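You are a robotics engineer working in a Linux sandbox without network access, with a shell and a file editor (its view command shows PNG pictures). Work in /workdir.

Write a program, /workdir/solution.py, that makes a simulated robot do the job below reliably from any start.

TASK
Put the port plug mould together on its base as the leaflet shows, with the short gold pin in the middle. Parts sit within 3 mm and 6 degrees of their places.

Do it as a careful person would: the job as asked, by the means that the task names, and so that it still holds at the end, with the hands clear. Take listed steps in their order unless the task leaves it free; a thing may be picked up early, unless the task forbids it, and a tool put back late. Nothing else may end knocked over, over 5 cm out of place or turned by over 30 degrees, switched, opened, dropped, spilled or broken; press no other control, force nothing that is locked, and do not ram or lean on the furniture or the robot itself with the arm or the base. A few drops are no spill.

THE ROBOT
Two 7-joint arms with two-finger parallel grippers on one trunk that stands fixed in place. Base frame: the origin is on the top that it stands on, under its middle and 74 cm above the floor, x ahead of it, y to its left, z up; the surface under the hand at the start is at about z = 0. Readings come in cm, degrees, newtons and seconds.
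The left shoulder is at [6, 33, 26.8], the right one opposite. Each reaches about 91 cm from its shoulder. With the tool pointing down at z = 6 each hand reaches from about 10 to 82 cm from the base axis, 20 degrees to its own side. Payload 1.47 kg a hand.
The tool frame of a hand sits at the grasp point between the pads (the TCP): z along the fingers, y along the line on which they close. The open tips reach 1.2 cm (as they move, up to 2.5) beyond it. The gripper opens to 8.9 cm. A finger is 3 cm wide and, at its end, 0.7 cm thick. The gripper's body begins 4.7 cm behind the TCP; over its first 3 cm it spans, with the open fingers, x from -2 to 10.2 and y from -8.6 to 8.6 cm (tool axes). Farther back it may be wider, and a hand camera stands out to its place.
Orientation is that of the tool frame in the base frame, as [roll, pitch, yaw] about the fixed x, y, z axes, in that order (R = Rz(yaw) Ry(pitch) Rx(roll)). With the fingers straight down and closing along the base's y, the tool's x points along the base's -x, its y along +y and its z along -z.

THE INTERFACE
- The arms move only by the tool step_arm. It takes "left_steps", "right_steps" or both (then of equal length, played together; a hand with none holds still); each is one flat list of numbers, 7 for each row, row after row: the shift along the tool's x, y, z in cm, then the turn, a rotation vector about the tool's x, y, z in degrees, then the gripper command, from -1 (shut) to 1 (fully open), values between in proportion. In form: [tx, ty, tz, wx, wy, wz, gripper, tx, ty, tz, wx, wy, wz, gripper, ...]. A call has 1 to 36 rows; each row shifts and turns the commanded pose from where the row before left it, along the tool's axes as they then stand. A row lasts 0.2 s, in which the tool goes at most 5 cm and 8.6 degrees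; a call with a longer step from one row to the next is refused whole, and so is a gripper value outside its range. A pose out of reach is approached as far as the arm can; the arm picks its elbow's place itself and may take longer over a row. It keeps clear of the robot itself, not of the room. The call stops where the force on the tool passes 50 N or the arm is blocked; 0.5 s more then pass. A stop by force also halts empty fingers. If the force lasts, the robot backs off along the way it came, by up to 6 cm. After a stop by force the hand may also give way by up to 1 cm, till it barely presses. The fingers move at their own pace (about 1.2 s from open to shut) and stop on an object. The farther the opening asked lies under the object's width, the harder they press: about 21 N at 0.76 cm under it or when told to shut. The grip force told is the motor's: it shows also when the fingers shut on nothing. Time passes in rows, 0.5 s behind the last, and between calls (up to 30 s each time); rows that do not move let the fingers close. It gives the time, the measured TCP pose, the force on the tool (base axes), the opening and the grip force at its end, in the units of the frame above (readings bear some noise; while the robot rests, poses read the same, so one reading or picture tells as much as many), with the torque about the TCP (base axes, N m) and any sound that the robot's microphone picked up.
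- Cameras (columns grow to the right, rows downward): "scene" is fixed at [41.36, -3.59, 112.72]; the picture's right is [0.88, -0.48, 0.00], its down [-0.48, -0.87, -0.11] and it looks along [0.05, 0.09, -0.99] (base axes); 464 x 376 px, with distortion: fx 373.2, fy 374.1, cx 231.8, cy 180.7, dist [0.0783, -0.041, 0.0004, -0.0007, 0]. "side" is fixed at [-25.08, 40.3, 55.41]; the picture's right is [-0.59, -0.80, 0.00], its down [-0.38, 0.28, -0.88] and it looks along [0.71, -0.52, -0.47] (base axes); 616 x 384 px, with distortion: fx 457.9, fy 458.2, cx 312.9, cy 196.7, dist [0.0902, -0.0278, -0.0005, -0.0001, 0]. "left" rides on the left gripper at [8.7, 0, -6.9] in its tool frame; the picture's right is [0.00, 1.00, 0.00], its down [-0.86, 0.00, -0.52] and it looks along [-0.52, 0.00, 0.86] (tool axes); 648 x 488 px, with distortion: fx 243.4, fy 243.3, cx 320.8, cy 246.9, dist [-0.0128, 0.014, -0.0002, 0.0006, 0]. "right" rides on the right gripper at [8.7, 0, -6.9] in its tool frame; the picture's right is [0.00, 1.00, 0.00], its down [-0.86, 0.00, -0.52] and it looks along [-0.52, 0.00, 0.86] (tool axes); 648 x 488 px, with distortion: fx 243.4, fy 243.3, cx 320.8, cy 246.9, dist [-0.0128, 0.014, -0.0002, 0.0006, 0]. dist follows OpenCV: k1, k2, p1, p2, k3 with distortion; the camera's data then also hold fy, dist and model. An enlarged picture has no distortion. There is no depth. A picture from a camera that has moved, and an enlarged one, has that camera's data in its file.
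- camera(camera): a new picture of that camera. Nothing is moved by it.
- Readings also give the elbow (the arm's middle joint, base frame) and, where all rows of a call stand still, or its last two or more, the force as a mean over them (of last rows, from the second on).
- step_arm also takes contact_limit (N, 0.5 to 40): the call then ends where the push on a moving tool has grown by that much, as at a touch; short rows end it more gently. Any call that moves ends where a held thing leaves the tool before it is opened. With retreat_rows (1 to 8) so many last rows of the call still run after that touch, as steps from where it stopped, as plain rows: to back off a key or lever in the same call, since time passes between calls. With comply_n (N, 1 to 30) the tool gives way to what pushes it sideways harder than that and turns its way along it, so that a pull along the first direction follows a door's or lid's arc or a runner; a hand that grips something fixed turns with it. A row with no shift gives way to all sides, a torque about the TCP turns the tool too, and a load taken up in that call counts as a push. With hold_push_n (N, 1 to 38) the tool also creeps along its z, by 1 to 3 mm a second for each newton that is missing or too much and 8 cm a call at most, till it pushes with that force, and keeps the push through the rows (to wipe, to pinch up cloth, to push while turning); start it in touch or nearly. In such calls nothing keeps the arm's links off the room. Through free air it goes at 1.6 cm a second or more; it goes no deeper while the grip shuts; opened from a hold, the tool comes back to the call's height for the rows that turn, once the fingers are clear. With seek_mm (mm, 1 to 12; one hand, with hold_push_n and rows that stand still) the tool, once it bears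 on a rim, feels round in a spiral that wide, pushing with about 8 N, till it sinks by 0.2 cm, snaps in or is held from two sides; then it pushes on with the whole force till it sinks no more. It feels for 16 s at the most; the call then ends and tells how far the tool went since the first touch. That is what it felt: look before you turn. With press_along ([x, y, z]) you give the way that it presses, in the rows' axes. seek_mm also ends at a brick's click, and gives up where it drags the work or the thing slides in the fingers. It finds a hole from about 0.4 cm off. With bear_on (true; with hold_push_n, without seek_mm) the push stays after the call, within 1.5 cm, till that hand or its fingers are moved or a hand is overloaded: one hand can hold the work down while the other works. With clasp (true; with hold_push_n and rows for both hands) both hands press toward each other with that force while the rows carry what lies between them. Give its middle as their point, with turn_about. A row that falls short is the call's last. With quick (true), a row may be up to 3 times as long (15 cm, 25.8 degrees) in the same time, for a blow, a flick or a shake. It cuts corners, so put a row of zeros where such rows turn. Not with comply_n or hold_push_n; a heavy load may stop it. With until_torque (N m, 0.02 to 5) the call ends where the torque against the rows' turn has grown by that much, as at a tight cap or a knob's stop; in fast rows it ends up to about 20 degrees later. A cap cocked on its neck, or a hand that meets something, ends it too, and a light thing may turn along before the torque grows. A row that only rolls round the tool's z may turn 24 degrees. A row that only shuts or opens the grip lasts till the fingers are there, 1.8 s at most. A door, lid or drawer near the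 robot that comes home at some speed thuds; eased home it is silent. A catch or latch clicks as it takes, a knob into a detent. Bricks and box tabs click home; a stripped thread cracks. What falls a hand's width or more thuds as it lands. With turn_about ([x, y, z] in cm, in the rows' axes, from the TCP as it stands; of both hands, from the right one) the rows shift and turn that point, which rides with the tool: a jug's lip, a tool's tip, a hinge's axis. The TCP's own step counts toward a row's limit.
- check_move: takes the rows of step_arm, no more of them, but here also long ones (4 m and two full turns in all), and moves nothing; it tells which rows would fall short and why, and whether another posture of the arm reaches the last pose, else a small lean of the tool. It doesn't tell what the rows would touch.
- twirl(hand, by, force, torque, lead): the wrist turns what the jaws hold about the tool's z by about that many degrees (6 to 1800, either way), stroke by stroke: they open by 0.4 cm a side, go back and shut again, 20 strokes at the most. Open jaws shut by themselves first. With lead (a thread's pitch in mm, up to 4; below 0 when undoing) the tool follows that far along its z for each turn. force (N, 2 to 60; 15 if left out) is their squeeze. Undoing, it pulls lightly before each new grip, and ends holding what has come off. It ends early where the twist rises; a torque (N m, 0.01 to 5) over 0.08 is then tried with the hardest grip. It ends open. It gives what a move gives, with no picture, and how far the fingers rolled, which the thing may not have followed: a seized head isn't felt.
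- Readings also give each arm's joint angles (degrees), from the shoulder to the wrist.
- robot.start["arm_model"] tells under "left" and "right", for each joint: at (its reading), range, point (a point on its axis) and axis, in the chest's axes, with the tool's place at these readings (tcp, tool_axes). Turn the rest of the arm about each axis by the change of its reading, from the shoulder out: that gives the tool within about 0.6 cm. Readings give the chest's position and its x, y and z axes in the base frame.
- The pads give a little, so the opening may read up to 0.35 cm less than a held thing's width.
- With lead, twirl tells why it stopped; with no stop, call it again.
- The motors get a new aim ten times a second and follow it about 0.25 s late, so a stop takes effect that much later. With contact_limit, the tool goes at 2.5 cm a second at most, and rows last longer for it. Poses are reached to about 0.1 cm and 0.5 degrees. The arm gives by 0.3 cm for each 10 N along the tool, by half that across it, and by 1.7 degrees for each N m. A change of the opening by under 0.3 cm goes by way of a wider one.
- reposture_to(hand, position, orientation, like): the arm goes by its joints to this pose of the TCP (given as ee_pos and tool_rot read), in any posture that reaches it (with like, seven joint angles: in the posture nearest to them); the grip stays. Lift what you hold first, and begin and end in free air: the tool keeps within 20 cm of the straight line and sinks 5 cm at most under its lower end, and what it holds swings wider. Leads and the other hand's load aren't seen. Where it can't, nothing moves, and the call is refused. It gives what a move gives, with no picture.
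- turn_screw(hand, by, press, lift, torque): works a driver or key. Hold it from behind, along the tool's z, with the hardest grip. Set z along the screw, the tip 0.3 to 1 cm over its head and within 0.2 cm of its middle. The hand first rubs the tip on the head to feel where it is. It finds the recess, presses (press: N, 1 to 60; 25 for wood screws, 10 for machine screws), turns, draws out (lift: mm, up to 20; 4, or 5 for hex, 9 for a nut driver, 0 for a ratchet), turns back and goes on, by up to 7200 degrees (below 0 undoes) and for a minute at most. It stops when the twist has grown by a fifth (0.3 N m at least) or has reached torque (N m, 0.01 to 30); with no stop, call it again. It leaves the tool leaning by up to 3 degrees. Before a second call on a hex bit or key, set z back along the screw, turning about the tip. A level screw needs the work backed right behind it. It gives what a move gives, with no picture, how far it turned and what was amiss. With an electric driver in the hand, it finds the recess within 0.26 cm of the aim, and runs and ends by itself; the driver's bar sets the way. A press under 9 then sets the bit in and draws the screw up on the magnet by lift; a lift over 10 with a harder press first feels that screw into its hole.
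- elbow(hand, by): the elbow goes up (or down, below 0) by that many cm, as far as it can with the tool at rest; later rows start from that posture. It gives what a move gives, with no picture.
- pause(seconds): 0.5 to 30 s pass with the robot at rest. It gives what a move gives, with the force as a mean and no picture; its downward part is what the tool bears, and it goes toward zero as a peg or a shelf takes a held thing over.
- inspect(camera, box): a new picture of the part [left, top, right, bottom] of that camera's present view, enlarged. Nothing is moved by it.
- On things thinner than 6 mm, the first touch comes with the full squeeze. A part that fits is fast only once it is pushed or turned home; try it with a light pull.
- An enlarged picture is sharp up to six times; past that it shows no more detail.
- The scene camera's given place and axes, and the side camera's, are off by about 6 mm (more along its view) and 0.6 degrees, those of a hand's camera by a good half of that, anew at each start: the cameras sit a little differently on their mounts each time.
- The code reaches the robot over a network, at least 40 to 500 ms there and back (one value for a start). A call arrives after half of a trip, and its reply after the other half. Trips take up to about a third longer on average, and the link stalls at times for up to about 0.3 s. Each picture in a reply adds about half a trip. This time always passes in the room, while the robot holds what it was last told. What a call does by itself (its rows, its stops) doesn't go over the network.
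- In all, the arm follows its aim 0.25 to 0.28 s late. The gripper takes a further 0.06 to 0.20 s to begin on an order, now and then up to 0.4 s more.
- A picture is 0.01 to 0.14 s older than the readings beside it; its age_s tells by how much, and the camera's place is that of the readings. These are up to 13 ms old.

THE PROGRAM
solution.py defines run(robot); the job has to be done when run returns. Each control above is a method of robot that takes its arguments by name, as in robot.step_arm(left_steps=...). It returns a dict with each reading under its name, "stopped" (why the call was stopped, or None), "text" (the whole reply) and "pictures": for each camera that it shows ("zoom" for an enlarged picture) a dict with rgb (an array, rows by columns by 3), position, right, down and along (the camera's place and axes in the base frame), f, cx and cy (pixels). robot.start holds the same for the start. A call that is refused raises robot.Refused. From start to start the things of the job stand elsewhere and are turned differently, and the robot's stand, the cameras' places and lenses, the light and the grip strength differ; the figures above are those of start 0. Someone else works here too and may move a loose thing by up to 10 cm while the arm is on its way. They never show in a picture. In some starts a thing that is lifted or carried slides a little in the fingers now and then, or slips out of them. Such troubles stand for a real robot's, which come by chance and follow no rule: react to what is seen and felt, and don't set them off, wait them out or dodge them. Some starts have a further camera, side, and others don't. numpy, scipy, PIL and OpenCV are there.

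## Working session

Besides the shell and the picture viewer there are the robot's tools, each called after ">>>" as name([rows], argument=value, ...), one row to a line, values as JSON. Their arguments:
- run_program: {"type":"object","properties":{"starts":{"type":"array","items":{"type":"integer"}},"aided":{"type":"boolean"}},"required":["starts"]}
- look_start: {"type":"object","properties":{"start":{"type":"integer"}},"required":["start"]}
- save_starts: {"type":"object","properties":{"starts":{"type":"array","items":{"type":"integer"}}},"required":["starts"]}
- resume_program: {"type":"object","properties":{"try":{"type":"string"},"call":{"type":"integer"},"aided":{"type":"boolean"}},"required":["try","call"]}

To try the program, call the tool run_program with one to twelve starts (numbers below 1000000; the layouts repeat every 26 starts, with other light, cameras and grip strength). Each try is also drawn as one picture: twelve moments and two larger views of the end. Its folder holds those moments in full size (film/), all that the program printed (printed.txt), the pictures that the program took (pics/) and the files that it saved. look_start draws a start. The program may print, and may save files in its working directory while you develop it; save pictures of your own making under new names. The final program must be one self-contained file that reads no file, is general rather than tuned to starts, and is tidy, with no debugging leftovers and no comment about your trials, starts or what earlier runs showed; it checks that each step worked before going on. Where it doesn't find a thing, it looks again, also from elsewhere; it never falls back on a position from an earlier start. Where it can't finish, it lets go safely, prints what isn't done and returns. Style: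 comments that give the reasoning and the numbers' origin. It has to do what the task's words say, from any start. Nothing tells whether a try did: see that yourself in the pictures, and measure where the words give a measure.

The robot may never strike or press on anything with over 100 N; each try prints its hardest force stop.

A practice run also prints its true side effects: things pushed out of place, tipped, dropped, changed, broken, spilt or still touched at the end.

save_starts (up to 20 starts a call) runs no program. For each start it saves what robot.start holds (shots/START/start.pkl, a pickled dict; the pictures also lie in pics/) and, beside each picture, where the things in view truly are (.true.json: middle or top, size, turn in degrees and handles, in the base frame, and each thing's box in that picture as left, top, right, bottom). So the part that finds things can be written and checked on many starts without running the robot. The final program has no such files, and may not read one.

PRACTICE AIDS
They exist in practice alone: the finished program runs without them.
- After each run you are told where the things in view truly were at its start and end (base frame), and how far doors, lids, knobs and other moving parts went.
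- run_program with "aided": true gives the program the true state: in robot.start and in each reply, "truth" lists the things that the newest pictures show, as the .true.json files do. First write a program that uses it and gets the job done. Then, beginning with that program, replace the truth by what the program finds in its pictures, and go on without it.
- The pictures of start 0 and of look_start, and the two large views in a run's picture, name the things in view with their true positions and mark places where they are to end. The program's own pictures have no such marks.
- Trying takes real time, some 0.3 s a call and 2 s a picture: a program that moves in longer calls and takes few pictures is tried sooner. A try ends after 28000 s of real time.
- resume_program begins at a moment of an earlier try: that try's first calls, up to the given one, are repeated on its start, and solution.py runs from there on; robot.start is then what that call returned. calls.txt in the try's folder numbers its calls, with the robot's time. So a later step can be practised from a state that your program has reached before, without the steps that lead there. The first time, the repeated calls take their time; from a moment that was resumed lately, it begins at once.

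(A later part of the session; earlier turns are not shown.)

```bash
cd /workdir; cat src/10_geometry.py src/20_parts.py
```

```text
import contextlib
import functools
import itertools
import math

import cv2
import numpy as np
from scipy.spatial.transform import Rotation


# ---------------------------------------------------------------------------
# Poses: 4 x 4 matrices in the robot's base frame, in cm and degrees
# ---------------------------------------------------------------------------

def frame(rotation=None, place=(0, 0, 0)):
    pose = np.eye(4)
    if rotation is not None:
        pose[:3, :3] = rotation
    pose[:3, 3] = place
    return pose


def shift(x=0.0, y=0.0, z=0.0):
    return frame(place=(x, y, z))


def turn(axis, degrees):
    i = "xyz".index(axis)
    j, k = (i + 1) % 3, (i + 2) % 3
    pose = np.eye(4)
    pose[j, j] = pose[k, k] = math.cos(math.radians(degrees))
    pose[k, j] = math.sin(math.radians(degrees))
    pose[j, k] = -pose[k, j]
    return pose


def flat(x, y, yaw=0.0, z=0.0):
    return shift(x, y, z) @ turn("z", yaw)


def inverse(pose):
    return frame(pose[:3, :3].T, -pose[:3, :3].T @ pose[:3, 3])


def moved(pose, points):
    return np.asarray(points, float) @ pose[:3, :3].T + pose[:3, 3]


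def nudged(pose, step, pivot):
    """The pose shifted by step[:3] and turned by step[3:] (radians) about the pivot."""
    spin = cv2.Rodrigues(np.array(step[3:], float))[0]
    return frame(spin, pivot + step[:3] - spin @ pivot) @ pose


def twist(rotation):
    """Rotation vector in degrees."""
    return Rotation.from_matrix(rotation[..., :3, :3]).as_rotvec(degrees=True)


def yaw_of(pose):
    return math.degrees(math.atan2(pose[1, 0], pose[0, 0]))


def lean_of(pose):
    return math.degrees(math.acos(np.clip(pose[2, 2], -1, 1)))


def wrapped(degrees, period=360):
    return (degrees + period / 2) % period - period / 2


def length(vectors):
    return np.linalg.norm(vectors, axis=-1)


def grid(*axes):
    return np.stack(np.meshgrid(*axes, indexing="ij"), -1).reshape(-1, len(axes))


def spaced(low, high, step):
    return np.linspace(low, high, int(math.ceil((high - low) / step)) + 1)


def cross(a, b):
    """np.cross, without its overhead on small arrays."""
    i, j = [1, 2, 0], [2, 0, 1]
    return a[..., i] * b[..., j] - a[..., j] * b[..., i]


class Shape:
    """Solids that hide and block things, and the edges that show on them.

    boxes: x0, x1, y0, y1, z0, z1     rods: x, y, radius, z0, z1
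    balls: x, y, z, radius            rims: x, y, radius, z (circles that show)
    hoops: radius, z, the wire's radius (rings of round wire about the z axis, which show but hide nothing)
    """

    def __init__(self, boxes=(), rods=(), balls=(), rims=(), hoops=()):
        self.boxes = np.array(boxes, float).reshape(-1, 3, 2)
        self.rods = np.array(rods, float).reshape(-1, 5)
        self.balls = np.array(balls, float).reshape(-1, 4)
        self.rims, self.hoops = list(rims), list(hoops)
        self._creases = self._corners = self._skin = None

    @staticmethod
    def _along(a, b, count):
        a, b = np.array(a, float), np.array(b, float)
        share = (np.arange(count)[:, None] + 1) / (count + 1)
        return np.hstack([a + share * (b - a), np.tile((b - a) / length(b - a), (count, 1))])

    @staticmethod
    def _round(x, y, radius, z):
        t = np.linspace(0, 2 * np.pi, 16 if radius < 0.6 else 32, endpoint=False)
        c, s, zero = np.cos(t), np.sin(t), 0 * t
        return np.column_stack([x + radius * c, y + radius * s, z + zero, -s, c, zero])

    def edges(self, eye):
        """Points on the edges, seen from the eye, and the edges' directions there."""
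        if self._creases is None:
            lines = [(a, b) for box in self.boxes for a, b in itertools.combinations(grid(*box), 2) if np.sum(a != b) == 1]
            self._creases = [self._along(a, b, int(np.clip(2.5 * math.dist(a, b), 3, 30))) for a, b in lines]
            self._creases += [self._round(*rim) for rim in self.rims]
        parts = list(self._creases)
        for radius, z, wire in self.hoops:
            core = self._round(0, 0, radius, z)
            aside = cross(core[:, 3:], eye - core[:, :3])
            aside = np.hstack([wire * aside / length(aside)[:, None], 0 * aside])
            parts += [core + aside, core - aside]
        for x, y, radius, z0, z1 in self.rods:
            away = math.hypot(eye[0] - x, eye[1] - y)
            # A very short rod stands for a chamfer, which has no straight sides.
            if away > 2 * radius and z1 - z0 > 0.35:
                toward, side = math.atan2(eye[1] - y, eye[0] - x), math.acos(radius / away)
                for t in (toward + side, toward - side):
                    at = (x + radius * math.cos(t), y + radius * math.sin(t))
                    parts.append(self._along((*at, z0), (*at, z1), int(np.clip(4 * (z1 - z0), 3, 16))))
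        parts = np.vstack(parts)
        return parts[:, :3], parts[:, 3:]

    def hides(self, points, eye, grow=0.0):
        """Which of the points lie behind or inside a solid, seen from the eye."""
        start, way = points[:, None], (eye - points)[:, None] + 1e-9
        hidden = np.zeros(len(points), bool)
        if len(self.boxes):
            a, b = (self.boxes[:, :, 0] - grow - start) / way, (self.boxes[:, :, 1] + grow - start) / way
            enter, leave = np.minimum(a, b).max(2), np.maximum(a, b).min(2)
            hidden |= (np.maximum(enter, 0) < np.minimum(leave, 1)).any(1)
        if len(self.rods):
            off, speed = start[..., :2] - self.rods[:, :2], (way[..., :2] ** 2).sum(2)
            nearest = -(off * way[..., :2]).sum(2) / speed
            half = np.sqrt(np.maximum(nearest ** 2 - ((off ** 2).sum(2) - (self.rods[:, 2] + grow) ** 2) / speed, 0))
            a = (self.rods[:, 3] - grow - start[..., 2]) / way[..., 2]
            b = (self.rods[:, 4] + grow - start[..., 2]) / way[..., 2]
            enter = np.maximum(nearest - half, np.minimum(a, b))
            leave = np.minimum(nearest + half, np.maximum(a, b))
            hidden |= (np.maximum(enter, 0) < np.minimum(leave, 1)).any(1)
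        if len(self.balls):
            off = self.balls[:, :3] - start
            share = np.clip((off * way).sum(2) / (way ** 2).sum(2), 0, 1)
            hidden |= (length(off - share[..., None] * way) < self.balls[:, 3] + grow).any(1)
        return hidden

    def distance(self, points):
        """How far each point is from the nearest solid (below 0 inside it)."""
        points = np.asarray(points)[..., None, :]
        nearest = np.full(points.shape[:-2], np.inf)
        overs = []
        if len(self.boxes):
            overs.append(np.maximum(self.boxes[:, :, 0] - points, points - self.boxes[:, :, 1]))
        if len(self.rods):
            height = np.maximum(self.rods[:, 3] - points[..., 2], points[..., 2] - self.rods[:, 4])
            overs.append(np.stack([length(points[..., :2] - self.rods[:, :2]) - self.rods[:, 2], height], -1))
        for over in overs:
            nearest = np.minimum(nearest, (length(np.maximum(over, 0)) + np.minimum(over.max(-1), 0)).min(-1))
        if len(self.balls):
            nearest = np.minimum(nearest, (length(points - self.balls[:, :3]) - self.balls[:, 3]).min(-1))
        return nearest

    def corners(self):
        """The corners of the boxes, and twelve points round each end of each rod."""
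        if self._corners is None:
            t = np.arange(12) * np.pi / 6
            self._corners = np.vstack([grid(*box) for box in self.boxes] + [
                np.column_stack([x + radius * np.cos(t), y + radius * np.sin(t), z + 0 * t])
                for x, y, radius, *ends in self.rods for z in ends])
        return self._corners

    def skin(self):
        """Points on the surface, closer together than a finger is thick (0.7 cm)."""
        if self._skin is None:
            parts = []
            for box in self.boxes:
                points = grid(*[spaced(low, high, 0.65) for low, high in box])
                parts.append(points[((points == box[:, 0]) | (points == box[:, 1])).any(1)])
            for x, y, radius, z0, z1 in self.rods:
                t, z = grid(spaced(0, 2 * np.pi, min(0.5 / radius, np.pi / 4))[1:], spaced(z0, z1, 0.65)).T
                parts.append(np.column_stack([x + radius * np.cos(t), y + radius * np.sin(t), z]))
            self._skin = np.vstack(parts)
        return self._skin


class Thing:
    """A shape at a pose."""

    def __init__(self, shape, pose=None):
        self.shape, self.pose = shape, np.eye(4) if pose is None else pose

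    def hides(self, points, eye, grow=0.0):
        back = inverse(self.pose)
        return self.shape.hides(moved(back, points), moved(back, eye), grow)

    def distance(self, points):
        return self.shape.distance(moved(inverse(self.pose), points))


# ---------------------------------------------------------------------------
# The kit. Sizes were measured on close pictures from a calibrated hand camera.
# Each thing's origin is the middle of its foot; x is the mould's long way.
# ---------------------------------------------------------------------------

# Tints as log(R/G), log(B/G), log brightness. WOOD is the table's usual one; the
# others are relative to the table's in the same picture, in light and in shade.
WOOD = np.array([0.21, -0.29])
COLOURS = {
    "wood": [(0, 0, 0), (0.03, -0.03, -0.6), (-0.06, 0.1, 0.1)],
    "dark": [(-0.19, 0.3, -1.0)],
    "grey": [(-0.19, 0.28, -0.2)],
    "white": [(-0.19, 0.26, 0.35)],
    "blue": [(-0.7, 0.77, 0), (-0.45, 0.6, 0)],
    "green": [(-0.72, -0.11, -0.3), (-0.45, 0.0, -0.2)],
    "red": [(0.76, 0.14, 0), (0.45, 0.2, 0), (0.1, 0.24, 0.1)],
    "yellow": [(0.03, -0.7, 0), (0.03, -1.2, -0.2)],
    "copper": [(0.3, -0.3, -0.2), (0.6, -0.5, -0.6)],
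}
METAL = ("dark", "grey", "white")
# How far a hand camera may sit off its given place: cm, then radians.
MOUNT_ERROR = np.array([0.3, 0.3, 0.5, 0.006, 0.006, 0.006])

PILLARS = [(x, y) for x in (-6.2, 6.2) for y in (-1.7, 1.7)]
GUIDES = [(-3.7, 0), (3.7, 0)]
CAVITIES = [(-2.0, 0), (2.0, 0)]
MIDDLE = [(0, 0)]
BASE_TOP = 1.6
PILLAR_TOP = 11.2


class Kind:
    """What a part looks like, and how it is held: across its y, by its top.

    falls are the turns (axis, degrees) after which it may come to rest; a part that flips is the same either way up.
    """

    def __init__(self, name, shape, colours, width=0.0, bite=0.0, falls=(), flips=False):
        self.name, self.shape, self.colours = name, shape, colours
        self.width = width    # between the pads
        self.bite = bite      # how far the finger tips reach down its sides
        corners = shape.corners()
        self.height = max([corners[:, 2].max()] + [z + wire for _, z, wire in shape.hoops])
        self.radius = length(corners[:, :2]).max()
        self.middle = np.array([0, 0, self.height / 2])
        self.size = length(corners - self.middle).max()
        self.round = not len(shape.boxes)
        self.rests = [np.eye(4)]
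        for axis, degrees in falls:
            # A part with a head lies aslant, with its middle as low as can be.
            tipped = [turn(axis, degrees + slant) @ shift(*-self.middle) for slant in (range(-15, 16) if self.round else [0])]
            rise, rest = min(((-moved(pose, corners)[:, 2].min(), pose) for pose in tipped), key=lambda pair: pair[0])
            self.rests.append(shift(z=rise) @ rest)
        # The turns that leave it as it was.
        self.twins = np.array([shift(*self.middle) @ turn("x", flip) @ turn("z", spin) @ shift(*-self.middle)
                               for flip in (0, 180)[:1 + flips] for spin in range(0, 360, 15 if self.round else 180)])

    def squared(self, pose):
        """The twin of a pose that is nearest to one of the rests."""
        if self.round:
            pose = pose @ turn("z", math.degrees(math.atan2(-pose[2, 1], -pose[2, 0])))
        return min(pose @ self.twins, key=lambda twin: round(Part(self, twin).slant))


class Part(Thing):
    def __init__(self, kind, pose, foot=0.0):
        super().__init__(kind.shape, pose)
        self.kind = kind
        self.foot = foot    # the height over the table of its lowest point

    @property
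    def middle(self):
        return moved(self.pose, self.kind.middle)

    @property
    def rest(self):
        """Which of its kind's rests it is nearest to; 0 is standing."""
        return int(np.argmax([rest[2, :3] @ self.pose[2, :3] for rest in self.kind.rests]))

    @property
    def slant(self):
        """By how many degrees it leans from that rest."""
        return lean_of(self.pose @ inverse(self.kind.rests[self.rest]))

    @property
    def astray(self):
        """Whether it leans on something, or rests on something other than the table or the rack's floor."""
        return self.slant > 4 or self.foot not in (0, RACK_FLOOR)

    @property
    def fallen(self):
        return bool(self.rest) or self.astray

    def heights(self):
        return moved(self.pose, self.shape.corners())[:, 2]

    def resting(self):
        """Its pose, brought to the height at which it ought to rest."""
        return shift(z=self.foot - self.heights().min()) @ self.pose

    def twins(self):
        """The resting poses that are all one for this part, and in the same rest."""
        poses = self.resting() @ self.kind.twins
        likeness = poses[:, 2, :3] @ self.kind.rests[self.rest][2, :3]
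        return poses[likeness > likeness.max() - 0.02]


def holes(places, radius, z):
    return [(x, y, radius, z) for x, y in places]


def plate(name, size, colours, bite, bores, below=None):
    """The bores show on its top, and also underneath unless others are given for that side."""
    x, y, z = size
    rims = [rim for side, height in ((bores, z), (below or bores, 0)) for places, radius in side for rim in holes(places, radius, height)]
    falls = [("y", 90), ("x", 90)] + [("y", 180)] * bool(below)
    return Kind(name, Shape([(-x / 2, x / 2, -y / 2, y / 2, 0, z)], rims=rims), colours, y, bite, falls, flips=not below)


def pin(name, height, colours):
    shape = Shape(rods=[(0, 0, 0.7, 0, 0.4), (0, 0, 0.4, 0.4, height - 0.3), (0, 0, 0.26, height - 0.3, height)],
                  rims=[(0, 0, 0.7, 0), (0, 0, 0.7, 0.4), (0, 0, 0.27, height)])
    return Kind(name, shape, colours, 0.8, 1.9, [("y", 90)])


# The base's edges are bevelled, so its outline shows a little lower than its top.
BASE = Kind("base", Shape(
    [(-9.94, 9.94, -4.7, 4.7, 0, 1.44)],
    rods=[(x, y, 0.49, BASE_TOP, 10.5) for x, y in PILLARS] + [(x, y, 0.39, BASE_TOP, 5.4) for x, y in GUIDES]
    + [(x, y, 0.29, PILLAR_TOP - 0.3, PILLAR_TOP) for x, y in PILLARS],
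    rims=holes(PILLARS, 0.295, PILLAR_TOP) + holes(GUIDES, 0.23, 5.88)), METAL)
RACK_HOLES = [(x, 0) for x in (-6.75, -2.25, 2.25, 6.75)]
RACK_FLOOR = 2.6
RACK = plate("pin rack", (18.05, 4.44, 4.0), ("white", "grey"), 0, [(RACK_HOLES, 0.75)])
# The leaflet is an A3 board that leans back over its flat foot; its origin is on its front edge.
LEAFLET = Shape([(-21, 21, 0, 30.2, -0.1, 0)])
LEAFLET_STANCE = shift(z=0.25) @ turn("x", 90 - 28.8)
LEAFLET_FOOT = Shape([(-21, 21, 0, 18.5, 0, 0.25)])
# The base is screwed to the table. In its frame, with y toward the leaflet, the top runs between
# these corners; the wall rises behind the high y, and a partition beyond the low x.
TABLE_LOW, TABLE_HIGH = np.array([-61.5, -39.4]), np.array([61.5, 49.2])

EJECTOR = plate("ejector plate", (9.4, 5.6, 1.2), ("dark", "grey"), 1.0,
                [(GUIDES, 0.45), (CAVITIES + MIDDLE, 0.75)], [(GUIDES, 0.45)])
GOLD_PIN = pin("gold pin", 5.6, ("yellow", "copper"))
STEEL_PIN = pin("ejector pin", 6.8, METAL)
RETAINER = plate("retainer plate", (9.4, 5.6, 1.0), ("blue",), 0.82, [(GUIDES + CAVITIES + MIDDLE, 0.445)])
SPRING = Kind("spring", Shape(rods=[(0, 0, 0.755, 0, 2.02)], rims=[(0, 0, 0.8, 0.16)], hoops=[(0.655, 2.1, 0.115)]),
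              ("yellow",), 1.54, 1.35, [("y", 90)], flips=True)
SPACER = plate("spacer block", (2.6, 5.6, 4.6), METAL, 1.4, [([(0, -1.7), (0, 1.7)], 0.57)])
CORE = plate("core plate", (15, 5.6, 1.8), ("white", "grey"), 1.5,
             [(PILLARS, 0.55), (MIDDLE, 0.44), (CAVITIES, 1.03)], [(PILLARS, 0.55), (MIDDLE + CAVITIES, 0.44)])
INSERT = Kind("core insert", Shape(rods=[(0, 0, 1.0, 0, 0.8), (0, 0, 0.83, 0.8, 1.88), (0, 0, 0.69, 1.88, 2.0)],
                                   rims=[(0, 0, 0.455, 0), (0, 0, 0.86, 0), (0, 0, 1.0, 0.16), (0, 0, 1.0, 0.8),
                                         (0, 0, 0.7, 2.0), (0, 0, 0.455, 2.0)]),
              ("copper",), 1.66, 0.9, [("y", 90), ("y", 180)])
CAVITY = plate("cavity plate", (15, 5.6, 2.2), ("green",), 1.8,
               [(PILLARS, 0.565), (MIDDLE, 0.665)], [(PILLARS, 0.565), (MIDDLE, 0.665), (CAVITIES, 1.05)])
COVER = plate("cover plate", (15, 5.6, 1.2), ("red",), 1.0, [(PILLARS, 0.565), (MIDDLE, 0.665)])
BUSH = Kind("sprue bush", Shape(rods=[(0, 0, 0.6, 0, 3.4), (0, 0, 1.29, 3.4, 4.46), (0, 0, 1.14, 4.46, 4.6)],
                                rims=[(0, 0, 0.41, 0), (0, 0, 0.6, 0.2), (0, 0, 1.29, 3.4), (0, 0, 1.15, 4.6), (0, 0, 0.345, 4.6)]),
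            METAL, 2.6, 1.0, [("y", 90), ("y", 180)])
RING = Kind("locating ring", Shape(rods=[(0, 0, 2.48, 0, 1.15)], rims=[(0, 0, 2.45, 0), (0, 0, 2.45, 1.15), (0, 0, 1.46, 1.15)]),
            ("dark", "grey"), 5.0, 0.95, flips=True)


class Step:
    """One part's seat: x along its host's long way, and heights over the table.

    The host is the thing whose holes or pins say where the part must go; entry is the
    height of the part's foot at which it first meets them.
    """

    def __init__(self, kind, x, foot, entry, host=BASE):
        self.kind, self.x, self.foot, self.entry, self.host = kind, x, foot, entry, host


# The leaflet's order. The gold pin goes in before the longer two, which would stand in the fingers' way.
STEPS = [
    Step(EJECTOR, 0, 1.6, 5.9),
    Step(GOLD_PIN, 0, 2.4, 2.8, EJECTOR),
    Step(STEEL_PIN, -2.0, 2.4, 2.8, EJECTOR), Step(STEEL_PIN, 2.0, 2.4, 2.8, EJECTOR),
    Step(RETAINER, 0, 2.8, 9.2, EJECTOR),
    Step(SPRING, -3.7, 3.8, 5.9), Step(SPRING, 3.7, 3.8, 5.9),
    Step(SPACER, -6.2, 1.6, PILLAR_TOP), Step(SPACER, 6.2, 1.6, PILLAR_TOP),
    Step(CORE, 0, 6.2, PILLAR_TOP),
    Step(INSERT, -2.0, 7.2, 9.2, CORE), Step(INSERT, 2.0, 7.2, 9.2, CORE),
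    Step(CAVITY, 0, 8.0, PILLAR_TOP),
    Step(COVER, 0, 10.2, PILLAR_TOP),
    Step(BUSH, 0, 8.0, 11.4, COVER),
    Step(RING, 0, 11.4, 12.6, BUSH),
]
```

```bash
cd /workdir; cat src/25_body.py src/30_vision.py
```

```text
# ---------------------------------------------------------------------------
# The robot's body, measured on pictures of it from the fixed cameras
# ---------------------------------------------------------------------------

HANDS = ("left", "right")
FULL_OPENING = 8.88
WRIST = 24.7    # from the TCP back to the flange's axis crossing
WRIST_REACH = 72.2    # from the shoulder to that crossing, at the most
# Balls that cover the right arm with all joints at 0 (the left is its mirror image):
# the link they ride on (0 is the fixed foot), x, y, z from the shoulder, radius.
ARM_BALLS = np.array([
    (0, 0, 0, -24, 6.3), (0, 0, 0, -19, 5.4), (0, 0, 0, -14, 5.4), (0, 0, 0, -8, 5.4),
    (1, 0, 0, 0, 5.5), (1, 0, -2, 0, 5.5),
    (2, 0, 7.5, 0, 5.5), (2, 0, 7, 5, 5.2), (2, 0, 4, 10, 5), (2, 0, 8, 14, 4.2), (2, 0, 0, 14, 5),
    (3, 0, 0, 20, 5), (3, 2.5, 0, 25, 5), (3, 5.25, 0, 29.3, 5), (3, 5.25, 2, 29.3, 5),
    (4, 5.25, -7, 29.3, 5), (4, 3, -6.5, 34, 5), (4, -2.5, 0, 36, 4.8), (4, -1, -3, 39, 4.5), (4, -2.5, 0, 43, 4.5),
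    (5, -2.5, 0, 48, 4.5), (5, -2.5, -3, 52, 4), (5, -2.5, -7, 57, 3.2), (5, -2.5, -7, 63.5, 3.8),
    (6, -2.5, 0, 63.5, 4.8), (6, -10.1, 0, 63.5, 4.8), (6, -10.1, 0, 69, 4.8)])
# Between the arms stands a mast on a round foot and a bracket; it leans away from the table.
MAST = Shape([(-4, 7.35, -2.65, 2.65, 8.8, 10.9), (-3.7, 3.7, -3.1, 3.1, 4.5, 6.4)],
             rods=[(0, 0, 5.0, 0, 4.5), (0, 0, 2.8, 6.4, 8.8), (-7.3, 0, 3.9, 7.5, 12.3)],
             balls=[(-0.3 - 0.26 * rise, 0, 11 + rise, max(2.1, rise / 9)) for rise in range(0, 76, 2)])


def finger_tips(opening):
    """How far the tips reach beyond the TCP: each finger swings on a 5.5 cm link."""
    return math.sqrt(5.5 ** 2 - (opening / 2 - 0.9) ** 2) - 2.97


def gripper(opening):
    """The hand's shape in the tool frame."""
    y, tip = opening / 2, finger_tips(opening)
    finger = [(-1.6, 1.6, y, y + 0.7, tip - 4.1, tip),                    # pad
              (-0.9, 0.9, y + 0.7, y + 1.3, tip - 4.1, tip - 0.9),        # its back
              (-1.5, 1.5, y + 0.3, y + 2.5, tip - 5.6, tip - 3.7),        # knuckles
              (-1.5, 1.5, y + 0.3, y + 3.9, tip - 8.5, tip - 5.2)]
    mirrored = [(x0, x1, -y1, -y0, z0, z1) for x0, x1, y0, y1, z0, z1 in finger]
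    body = [(-2.0, 2.0, -5.0, 5.0, -7.7, -4.7), (-3.0, 3.0, -5.6, 5.6, -10.5, -7.7), (-3.8, 3.8, -5.6, 5.6, -17, -10.5),
            (-5.7, -3.6, -1.7, 1.7, -12.6, -8.2), (3.0, 8.0, -1.2, 1.2, -12.6, -8.4),    # a plug, the camera's strut
            (7.6, 8.6, -1.25, 1.25, -9.6, -7.0), (8.6, 11.0, -1.25, 1.25, -9.6, -6.3)]   # the camera
    return Shape(finger + mirrored + body)


def fingers_and_nose(opening):
    """The part of the hand that its own camera can see."""
    return Shape(gripper(opening).boxes[:9])


class Chain:
    """One arm's kinematics, for many postures at once (n x 7 joint angles)."""

    def __init__(self, start, hand):
        model = start["arm_model"][hand]
        chest = frame(np.array(start["chest axes"], float).T, start["chest position"])
        self.at, self.range = np.array(model["at"], float), np.array(model["range"], float)
        self.points = moved(chest, model["point"])
        self.axes = np.array(model["axis"]) @ chest[:3, :3].T
        self.axes /= length(self.axes)[:, None]
        self.skews = np.array([np.cross(np.eye(3), axis) for axis in self.axes])
        self.rest = chest @ frame(Rotation.from_matrix(np.array(model["tool_axes"]).T).as_matrix(), model["tcp"])
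        self.shoulder, self.side = self.points[0], 1 if hand == "right" else -1
        self.refused = np.zeros((0, 7))    # postures that the controller would not take
        self.link_of, self.radii = ARM_BALLS[:, 0].astype(int), ARM_BALLS[:, 4]
        centres = np.column_stack([ARM_BALLS[:, 1:4] * (1, self.side, 1) + self.shoulder, np.ones(len(ARM_BALLS))])
        self.centres = np.linalg.solve(self.links(np.zeros((1, 7)))[0, self.link_of], centres[..., None])

    def links(self, postures):
        """How the foot and each link have moved from where the model describes them."""
        angles = np.radians(postures - self.at)[..., None, None]
        joints = np.tile(np.eye(4), (len(postures), 8, 1, 1))
        spins = np.eye(3) + np.sin(angles) * self.skews + (1 - np.cos(angles)) * (self.skews @ self.skews)
        joints[:, 1:, :3, :3] = spins
        joints[:, 1:, :3, 3] = self.points - (spins @ self.points[..., None])[..., 0]
        for i in range(2, 8):
            joints[:, i] = joints[:, i - 1] @ joints[:, i]
        return joints

    def refuse(self, *postures):
        self.refused = np.vstack([self.refused, *postures])

    def tools(self, postures):
        return self.links(postures)[:, 7] @ self.rest

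    def balls(self, postures):
        return (self.links(postures)[:, self.link_of] @ self.centres)[..., :3, 0]

    def solve(self, goals, postures, swivel=True):
        """Postures near the given ones that reach the goals, and which of them do.

        Without swivel the third joint stays as given, which settles the elbow's place.
        """
        postures = np.array(postures, float)
        busy = np.arange(len(postures))
        # Stay 8 degrees off the joints' ends, where the controller swings the elbow about.
        low, high = self.range[:, 0] + 8, self.range[:, 1] - 8
        for _ in range(40):
            links = self.links(postures[busy])
            tools = links[:, 7] @ self.rest
            # A radian weighs as much as 30 cm, about the hand's length.
            errors = np.hstack([goals[busy, :3, 3] - tools[:, :3, 3],
                                30 * np.radians(twist(goals[busy, :3, :3] @ tools[:, :3, :3].transpose(0, 2, 1)))])
            open_ = length(errors) > 0.02
            busy, links, tools, errors = busy[open_], links[open_, :7], tools[open_], errors[open_]
            if not len(busy):
                break
            axes = (links[..., :3, :3] @ self.axes[..., None])[..., 0]
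            points = (links[..., :3, :3] @ self.points[..., None])[..., 0] + links[..., :3, 3]
            effect = np.concatenate([cross(axes, tools[:, None, :3, 3] - points), 30 * axes], 2)
            effect[:, 2] *= swivel
            steps = (effect @ np.linalg.solve(effect.transpose(0, 2, 1) @ effect + np.eye(6), errors[..., None]))[..., 0]
            steps /= np.maximum(1, np.abs(steps).max(1, keepdims=True) / 0.4)
            postures[busy] = np.clip(postures[busy] + np.degrees(steps), low, high)
        return postures, ~np.isin(np.arange(len(postures)), busy)

    def guesses(self, goals, swivel):
        """Elbow-up postures that face the goals, to start solving from."""
        wrists = goals[:, :3, 3] - WRIST * goals[:, :3, 2] - self.shoulder
        facing = np.degrees(np.arctan2(wrists[:, 1], wrists[:, 0]))
        # The last joint reads 0 with the camera on the hand's far side; the tool's y tells its heading.
        heading = np.degrees(np.arctan2(goals[:, 0, 1], -goals[:, 1, 1]))
        out = length(wrists[:, :2])
        postures = np.zeros((len(goals), 7))
        postures[:, 0] = facing * self.side - swivel
        postures[:, 1] = np.interp(out, (10, 40, 70), (-45, 0, 60))
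        postures[:, 2] = swivel
        postures[:, 3] = np.interp(out, (10, 40, 70), (165, 125, 50))
        postures[:, 5] = 60
        postures[:, 6] = wrapped(facing - heading) * self.side
        return postures


# ---------------------------------------------------------------------------
# Seeing: colour says where a thing may be, its edges say exactly where it is
# ---------------------------------------------------------------------------

class View:
    """One picture as that of an ideal pinhole camera, with what stood in its way."""

    def __init__(self, picture, mount, blockers, wood=None, told=None):
        given = frame(Rotation.from_matrix(np.column_stack(
            [picture["right"], picture["down"], picture["along"]])).as_matrix(), picture["position"])
        self.told = given if told is None else told
        self.pose = self.told @ mount    # the mount is how the camera really sits, off its told pose
        self.blockers = list(blockers)
        self.f = float(picture["f"])
        # The given centre counts from a pixel's corner, OpenCV from its middle.
        self.centre = np.array([picture["cx"], picture["cy"]], float) - 0.5
        self.rgb = np.ascontiguousarray(picture["rgb"])
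        self.size = np.array(self.rgb.shape[1::-1])
        if np.any(picture.get("dist", 0)):
            real, ideal = (np.array([[self.f, 0, self.centre[0]], [0, fy, self.centre[1]], [0, 0, 1]])
                           for fy in (picture.get("fy", self.f), self.f))
            maps = cv2.initUndistortRectifyMap(real, np.array(picture["dist"], float), None, ideal,
                                               tuple(int(n) for n in self.size), cv2.CV_32FC1)
            self.rgb = cv2.remap(self.rgb, *maps, cv2.INTER_CUBIC, borderMode=cv2.BORDER_REPLICATE)
        self._wood, self._slopes, self._colours, self._covered = wood, {}, None, None

    @property
    def eye(self):
        return self.pose[:3, 3]

    def project(self, points):
        """Pixels of the points, and which of them fall inside the picture."""
        local = (points - self.eye) @ self.pose[:3, :3]
        pixels = self.f * local[..., :2] / np.maximum(local[..., 2:], 1e-3) + self.centre
        return pixels, (local[..., 2] > 1) & (pixels > 2).all(-1) & (pixels < self.size - 3).all(-1)

    def zoom_at(self, point):
        """Pixels for each cm at that point."""
        return self.f / max((point - self.eye) @ self.pose[:3, 2], 1)

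    def flow(self, points):
        """How each point's pixel moves with the point: n x 2 x 3."""
        local = (points - self.eye) @ self.pose[:3, :3]
        axes = self.pose[:3, :3].T
        return (axes[:2] - (local[:, :2] / local[:, 2:])[..., None] * axes[2]) * (self.f / local[:, 2, None, None])

    def sees(self, points, others=()):
        seen = self.project(points)[1]
        # The robot's outline is known to some mm only, the measured things' exactly.
        for things, grow in ((self.blockers, 0.1), (others, -0.02)):
            for thing in things:
                seen[seen] = ~thing.hides(points[seen], self.eye, grow)
        return seen

    def slopes(self, blur=0.8):
        """Gradients of the three colours; the root evens out dark and bright parts."""
        if blur not in self._slopes:
            image = cv2.GaussianBlur(np.sqrt(self.rgb.astype(np.float32) + 8) * 20, (0, 0), blur)
            self._slopes[blur] = [cv2.Sobel(image, cv2.CV_32F, *way, scale=blur / 6.4) for way in ((1, 0), (0, 1))]
        return self._slopes[blur]

    def tints(self):
        """log(R/G), log(B/G) and log brightness of each pixel."""
        image = cv2.GaussianBlur(self.rgb.astype(np.float32), (0, 0), 0.7) + 5
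        red, green, blue = cv2.split(np.log(image))
        return cv2.merge([red - green, blue - green, np.log(image.mean(2))])

    @property
    def wood(self):
        """The table's tint in this picture: it stands for the camera's cast and exposure."""
        if self._wood is None or len(self._wood) < 3:
            tints = self.tints()
            if self._wood is None:
                # Straight ahead of the robot, bare table is most of what there is to see.
                points = grid(spaced(15, 70, 1), spaced(-18, 18, 1), [0])
                x, y = self.project(points[self.sees(points)])[0].astype(int).T
                self._wood = np.median(tints[y, x, :2], 0) if len(x) else WOOD
            tints = tints[::4, ::4].reshape(-1, 3)
            tints = tints[tints[:, 2] > np.median(tints[:, 2]) - 0.5]
            near = length(tints[:, :2] - self._wood) < 0.07
            self._wood = np.median(tints[near], 0) if near.mean() > 0.02 else np.append(self._wood, np.median(tints[:, 2]))
        return self._wood

    def colours(self):
        """Each pixel's place in COLOURS."""
        if self._colours is None:
            tints = self.tints() - self.wood.astype(np.float32)
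            nearest = np.full(tints.shape[:2], np.inf, np.float32)
            self._colours = np.zeros(tints.shape[:2], np.uint8)
            for index, samples in enumerate(COLOURS.values()):
                for red, blue, bright in samples:
                    # Light changes brightness much more than tint, so brightness counts little.
                    gap = (tints[..., 0] - red) ** 2 + (tints[..., 1] - blue) ** 2 + 0.03 * (tints[..., 2] - bright) ** 2
                    self._colours[gap < nearest] = index
                    nearest = np.minimum(nearest, gap)
        return self._colours

    def covered(self):
        """The pixels at which the robot or the leaflet is in the way; one ray tells for each square of 6."""
        if self._covered is None:
            rows, columns = (np.arange(2.5, n + 3, 6) for n in self.size[::-1])
            rays = np.insert((grid(rows, columns)[:, ::-1] - self.centre) / self.f, 2, 1, axis=1) @ self.pose[:3, :3].T
            ends = self.eye + rays * (self.eye[2] / np.maximum(-rays[:, 2:], 0.2))
            covered = np.zeros(len(ends), bool)
            for thing in self.blockers:
                covered[~covered] = thing.hides(ends[~covered], self.eye, 0.2)
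            self._covered = covered.reshape(len(rows), -1).repeat(6, 0).repeat(6, 1)[:self.size[1], :self.size[0]]
        return self._covered

    def coloured(self, points, names):
        """1 where a point shows one of these colours, 0 where another, NaN where it's unseen."""
        pixels, inside = self.project(points)
        x, y = np.moveaxis(np.clip(np.rint(pixels), 0, self.size - 1).astype(int), -1, 0)
        wanted = np.array([name in names for name in COLOURS], np.float32)
        return np.where(inside & ~self.covered()[y, x], wanted[self.colours()[y, x]], np.float32(np.nan))


def outline(thing, view, others=()):
    """The thing's edge points that the view sees: places, pixels and normals in the picture."""
    eye = moved(inverse(thing.pose), view.eye)
    local, along = thing.shape.edges(eye)
    points, along = moved(thing.pose, local), along @ thing.pose[:3, :3].T
    keep = ~thing.shape.hides(local, eye, -0.02) & (points[:, 2] > 0.15)
    # An edge along the table or the base is blurred by its contact shadow, so it is left out.
    if thing.pose[2, 3] < 2 and lean_of(thing.pose) < 45:
        keep &= local[:, 2] > 0.02
    keep[keep] = view.sees(points[keep], others)
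    points, along = points[keep], along[keep]
    way = np.einsum("nij,nj->ni", view.flow(points), along)
    keep = length(way) > 0.15 * view.zoom_at(thing.pose[:3, 3])
    return points[keep], view.project(points[keep])[0], (way[:, ::-1] * (-1, 1))[keep] / length(way[keep])[:, None]


def nearest_edges(view, pixels, normals, reach):
    """How far along each normal the best edge lies (in pixels), and whether there is one."""
    steps = np.arange(-math.ceil(reach) - 1, math.ceil(reach) + 1.1, 0.5)
    x, y = (pixels[:, :, None] + normals[:, :, None] * steps).astype(np.float32).transpose(1, 0, 2)
    gx, gy = (cv2.remap(slope, x, y, cv2.INTER_CUBIC) for slope in view.slopes())
    nx, ny = normals[:, None, :1], normals[:, None, 1:]
    across, along = length(gx * nx + gy * ny), length(gy * nx - gx * ny)
    before, here, after = across[:, :-2], across[:, 1:-1], across[:, 2:]
    # Grain makes slopes of up to about 2.5; a true edge is steeper and runs the right way.
    peak = (here >= before) & (here > after) & (here > 1.7 * along[:, 1:-1]) & (here > 2.5)
    best = (peak * np.sqrt(here) * np.exp(-1.4 * (steps[1:-1] / reach) ** 2)).argmax(1)
    pick = np.arange(len(pixels)), best
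    before, here, after = before[pick], here[pick], after[pick]
    return steps[1:-1][best] + 0.25 * (before - after) / np.minimum(before - 2 * here + after, -1e-6), peak[pick]


def freedom(xy=0.0, z=0.0, lean=0.0, yaw=0.0):
    """How far (cm, degrees) a fit may take a pose from the expected one; 0 holds it."""
    return np.maximum([xy, xy, z, math.radians(lean), math.radians(lean), math.radians(yaw)], 1e-6)


class Fit:
    """A pose found by its edges, and the share of the visible edges that bear it out."""

    def __init__(self, pose, share=0.0, count=0):
        self.pose, self.share, self.count = pose, share, count


def fit(thing, views, loose, others=(), reach=0.3, about=None, mount=None):
    """Draws the thing's edges onto those in the views, searching ever more narrowly.

    loose counts along and about the axes of the pose about (else level ones at the thing's foot).
    With a mount, the views' camera mount is fitted too, and changed in place.
    """
    now = Thing(thing.shape, thing.pose)
    about = shift(*thing.pose[:3, 3]) if about is None else about
    pivot, axes = about[:3, 3], about[:3, :3]
    stiff = 1 / np.concatenate([loose, MOUNT_ERROR if mount is not None else np.full(6, 1e-6)]) ** 2
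    total = np.zeros(12)
    for narrowing in (1, 1, 0.5, 0.25, 0.12, 0.06, 0.06):
        rows, gaps, widths, count = [], [], [], 0
        for view in views:
            points, pixels, normals = outline(now, view, others)
            if len(points):
                # Bevels make the shapes uncertain by some 0.3 mm, however close the view.
                width = np.clip(max(reach * narrowing, 0.06) * view.zoom_at(pivot), 2, 30)
                gap, found = nearest_edges(view, pixels, normals, width)
                pull = np.einsum("ni,nij->nj", normals, view.flow(points))
                rows.append(np.hstack([pull @ axes, cross(points - pivot, pull) @ axes, -pull @ view.pose[:3, :3],
                                       -cross(points - view.eye, pull) @ view.pose[:3, :3]])[found])
                gaps.append(gap[found])
                widths.append(np.full(found.sum(), width / 4))
                count += len(points)
        if sum(map(len, gaps)) < 6:
            return Fit(now.pose)
        rows, gaps, widths = np.vstack(rows), np.concatenate(gaps), np.concatenate(widths)
        step = np.zeros(12)
        for _ in range(5):
            # Neighbouring points err together, so each counts as if it were 5 widths uncertain.
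            weighted = rows.T / (widths ** 2 + (gaps - rows @ step) ** 2) / 25
            step = np.linalg.solve(weighted @ rows + np.diag(stiff), weighted @ gaps - stiff * total)
        total += step
        now.pose = nudged(now.pose, np.append(axes @ step[:3], axes @ step[3:6]), pivot)
        if mount is not None:
            mount[:] = mount @ nudged(np.eye(4), step[6:], np.zeros(3))
            for view in views:
                view.pose = view.told @ mount
    return Fit(now.pose, np.sum(np.abs(gaps - rows @ step) < 2.4 * widths) / count, count)


def fit_held(part, view, tool, others=()):
    """Where a held part is: most likely as it was, or else slid down between the pads and perhaps swung.

    One picture tells little of how far off a small part is, so the fit must not shift it along the pads.
    """
    along, across = cross(tool[:3, 1], np.array([0, 0, 1.0])), tool[:3, 1]
    pads = frame(Rotation.from_matrix(np.column_stack([along, across, cross(along, across)])).as_matrix(),
                 moved(tool, (0, 0, finger_tips(part.kind.width) - part.kind.bite / 2)))
    still = fit(part, [view], np.array([0.03, 0.06, 0.06, 0.01, 0.025, 0.012]), others, 0.2, pads)
    if still.share > 0.9:
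        return still
    slid = max((fit(Thing(part.shape, pads @ shift(z=-drop) @ turn("y", swing) @ inverse(pads) @ part.pose),
                    [view], np.array([0.04, 0.06, 0.2, 0.01, 0.06, 0.012]), others, 0.2, pads)
                for drop in (0, 0.3, 0.6, 0.9, 1.2) for swing in ((0,) if still.share > 0.7 else (0, -6, 6, -12, 12))),
               key=lambda found: found.share)
    return slid if slid.share > max(still.share + 0.12, 0.55) else still


def snap(shape, poses, view, radius, others=()):
    """Slides each pose over a level disc and gives the few that lie best on the view's edges."""
    zoom = view.zoom_at(poses[0][:3, 3])
    size = length(shape.corners()[:, :2]).max()
    blur = next((b for b in (0.8, 1.6, 3.2) if b > zoom * min(radius, size) / 16), 6.4)
    gx, gy = view.slopes(blur)
    step = max(1.5 * blur / zoom, radius / 24)
    slides = grid(*[np.arange(-(radius // step), radius // step + 1) * step] * 2)
    slides = slides[length(slides) <= radius]
    scores = np.zeros((len(poses), len(slides)))
    for i, pose in enumerate(poses):
        points, pixels, normals = (a[::1 + len(a) // 150] for a in outline(Thing(shape, pose), view, others))
        if len(points) < 8:
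            continue
        at = pixels[:, :, None] + view.flow(points)[:, :, :2] @ slides.T
        x, y = at.astype(np.float32).transpose(1, 0, 2)
        dx, dy = cv2.remap(gx, x, y, cv2.INTER_LINEAR), cv2.remap(gy, x, y, cv2.INTER_LINEAR)
        nx, ny = normals.T.astype(np.float32)[:, :, None, None]
        across, along = ((dx * nx + dy * ny) ** 2).sum(2), ((dy * nx - dx * ny) ** 2).sum(2)
        # Any clear edge counts about 1, so that one glaring edge can't outvote the rest.
        scores[i] = ((across - along) / (across + along + 60)).sum(0) / (len(points) + 10)
    best, floor = [], max(0.7 * scores.max(), 0)
    while len(best) < 3 and scores.max() > floor:
        i, j = np.unravel_index(scores.argmax(), scores.shape)
        best.append(shift(*slides[j]) @ poses[i])
        scores[:, length(slides - slides[j]) < 2.5 * step] = 0
    return best or [poses[len(poses) // 2]]


def spots(kind, view, low, high, most):
    """The standing poses between low and high where the view shows a patch of the kind's colours and size."""
    corners = kind.shape.corners()
    # Seen aslant, a patch is centred on the part's middle. The base's is that of its plate alone.
    top = BASE.shape.boxes[0, 2, 1] if kind is BASE else kind.height / 2
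    cell = 0.25 if kind.radius < 3 else 0.5
    xs, ys = (np.arange(a, b, cell) for a, b in zip(low, high))
    patch = view.coloured(grid(xs, ys, [top]), kind.colours).reshape(len(xs), len(ys))
    half = int((length(corners[:, :2]).max() + 1.5) / cell)
    best, best_yaw = np.zeros(patch.shape, np.float32), np.zeros(patch.shape)
    for yaw in [0] if kind.round else range(0, 180, 15):
        inside = np.zeros((2 * half + 1,) * 2, np.uint8)
        hull = cv2.convexHull(np.rint(moved(turn("z", yaw), corners)[:, 1::-1] / cell + half).astype(np.int32))
        cv2.fillConvexPoly(inside, hull, 1)
        around = cv2.dilate(inside, np.ones((5, 5), np.uint8)) - inside
        # What is unseen counts a little against the patch, so a half hidden thing still shows.
        score = (cv2.filter2D(np.nan_to_num(patch, nan=0.3), -1, inside / inside.sum())
                 - 0.8 * cv2.filter2D(np.nan_to_num(patch, nan=0.4), -1, around / around.sum()))
        best_yaw[score > best] = yaw
        best = np.maximum(best, score)
    found = []
    while len(found) < most and best.max() > 0.2:
        i, j = np.unravel_index(best.argmax(), best.shape)
        found.append(flat(xs[i], ys[j], best_yaw[i, j]))
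        cv2.circle(best, (int(j), int(i)), int(max(1.5, kind.radius / 2) / cell), 0, -1)
    return found


def settle(kind, pose, view, others=(), radius=2.0, swing=15):
    """From a rough pose on the table to a fitted one."""
    turns = [0] if kind.round and lean_of(pose) < 1 else spaced(-swing, swing, 30 / max(kind.radius, 4))
    poses = [nudged(pose, np.radians([0, 0, 0, 0, 0, a]), moved(pose, kind.middle)) for a in turns]
    # Far out, the arm's readings err by up to 2 mm in height. The larger a thing, the better its size tells that.
    loose = freedom(xy=0.5, z=0.03 * kind.radius, yaw=5 * (len(poses) > 1))
    fits = [fit(Thing(kind.shape, pose), [view], loose, others, min(0.3, radius / 2))
            for pose in snap(kind.shape, poses, view, radius, others)]
    return max(fits, key=lambda found: found.share * found.count / (found.count + 20))


def fit_mount(pose, views, mount, others):
    """Fits the base, from about this pose, together with the mount of the camera that took the views."""
    # An offset camera shows the base elsewhere in each view. Those places tell the offset well enough
    # that the edges are then not drawn to the wrong side of a pillar.
    rows, gaps = [], []
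    for view in views:
        place = settle(BASE, pose, view, others, radius=1.5, swing=3).pose[:3, 3]
        flow = view.flow(place[None] + (0, 0, 4))[0]
        rows.append(np.hstack([flow[:, :2], -flow @ view.pose[:3, :2]]))
        gaps.append(flow @ place)
    x, y, *offset = np.linalg.lstsq(np.vstack(rows), np.concatenate(gaps), rcond=None)[0]
    mount[:] = mount @ shift(*offset)
    for view in views:
        view.pose = view.told @ mount
    found = Fit(flat(x, y, yaw_of(pose)))
    for reach in (0.5, 0.2):
        found = fit(Thing(BASE.shape, found.pose), views, freedom(xy=1, z=0.05, yaw=2), others, reach, mount=mount)
    return found


def colour_share(part, view, others=()):
    """How much of what the view shows of the part has its colours (NaN if it shows none of it)."""
    eye = moved(inverse(part.pose), view.eye)
    local = part.shape.skin()
    # Tops show the colour best; but a pin has none to speak of, and the insert's mirrors the lamps.
    if not part.rest and part.kind not in (GOLD_PIN, STEEL_PIN, INSERT):
        local = local[local[:, 2] > part.kind.height - 0.3]
    local = local[~part.shape.hides(local, eye, -0.02)] * (0.8, 0.8, 1)
    points = moved(part.pose, local)
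    shown = view.coloured(points[view.sees(points, others)], part.kind.colours)
    shown = shown[~np.isnan(shown)]
    return shown.mean() if len(shown) > 2 else math.nan


def find_leaflet(base, views):
    """The front edge of the leaflet, which faces a long side of the base; None if it isn't seen."""
    board = moved(LEAFLET_STANCE, np.vstack([grid(spaced(-20, 20, 5), [1.2], [0]),
                                             grid([-20, -10, 0, 10, 20], [4, 8, 12, 16, 22, 28], [0])]))
    table = np.vstack([grid(spaced(-20, 20, 5), [-1.2], [0]),
                       moved(LEAFLET_STANCE, grid([-22.2, 22.2], [0.5, 2, 4, 6, 9, 12], [0]))])
    poses = np.array([base @ turn("z", side) @ flat(*place) for side in (0, 180)
                      for place in grid(spaced(-27, 27, 1.5), spaced(18, 32, 1), spaced(-12, 12, 3))])
    # Each point votes: the table's wood should show round the board, and not on it.
    votes = 0
    for view, (points, sign) in itertools.product(views, ((table, 1), (board, -1))):
        placed = points @ poses[:, :3, :3].transpose(0, 2, 1) + poses[:, None, :3, 3]
        votes += sign * np.nansum(view.coloured(placed, ("wood",)) - 0.5, 1)
    rough = poses[votes.argmax()] @ LEAFLET_STANCE
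    found = fit(Thing(LEAFLET, rough), views, freedom(xy=1, yaw=3), reach=1.5)
    return found.pose @ inverse(LEAFLET_STANCE) if votes.max() > 15 and found.count > 40 else None
```

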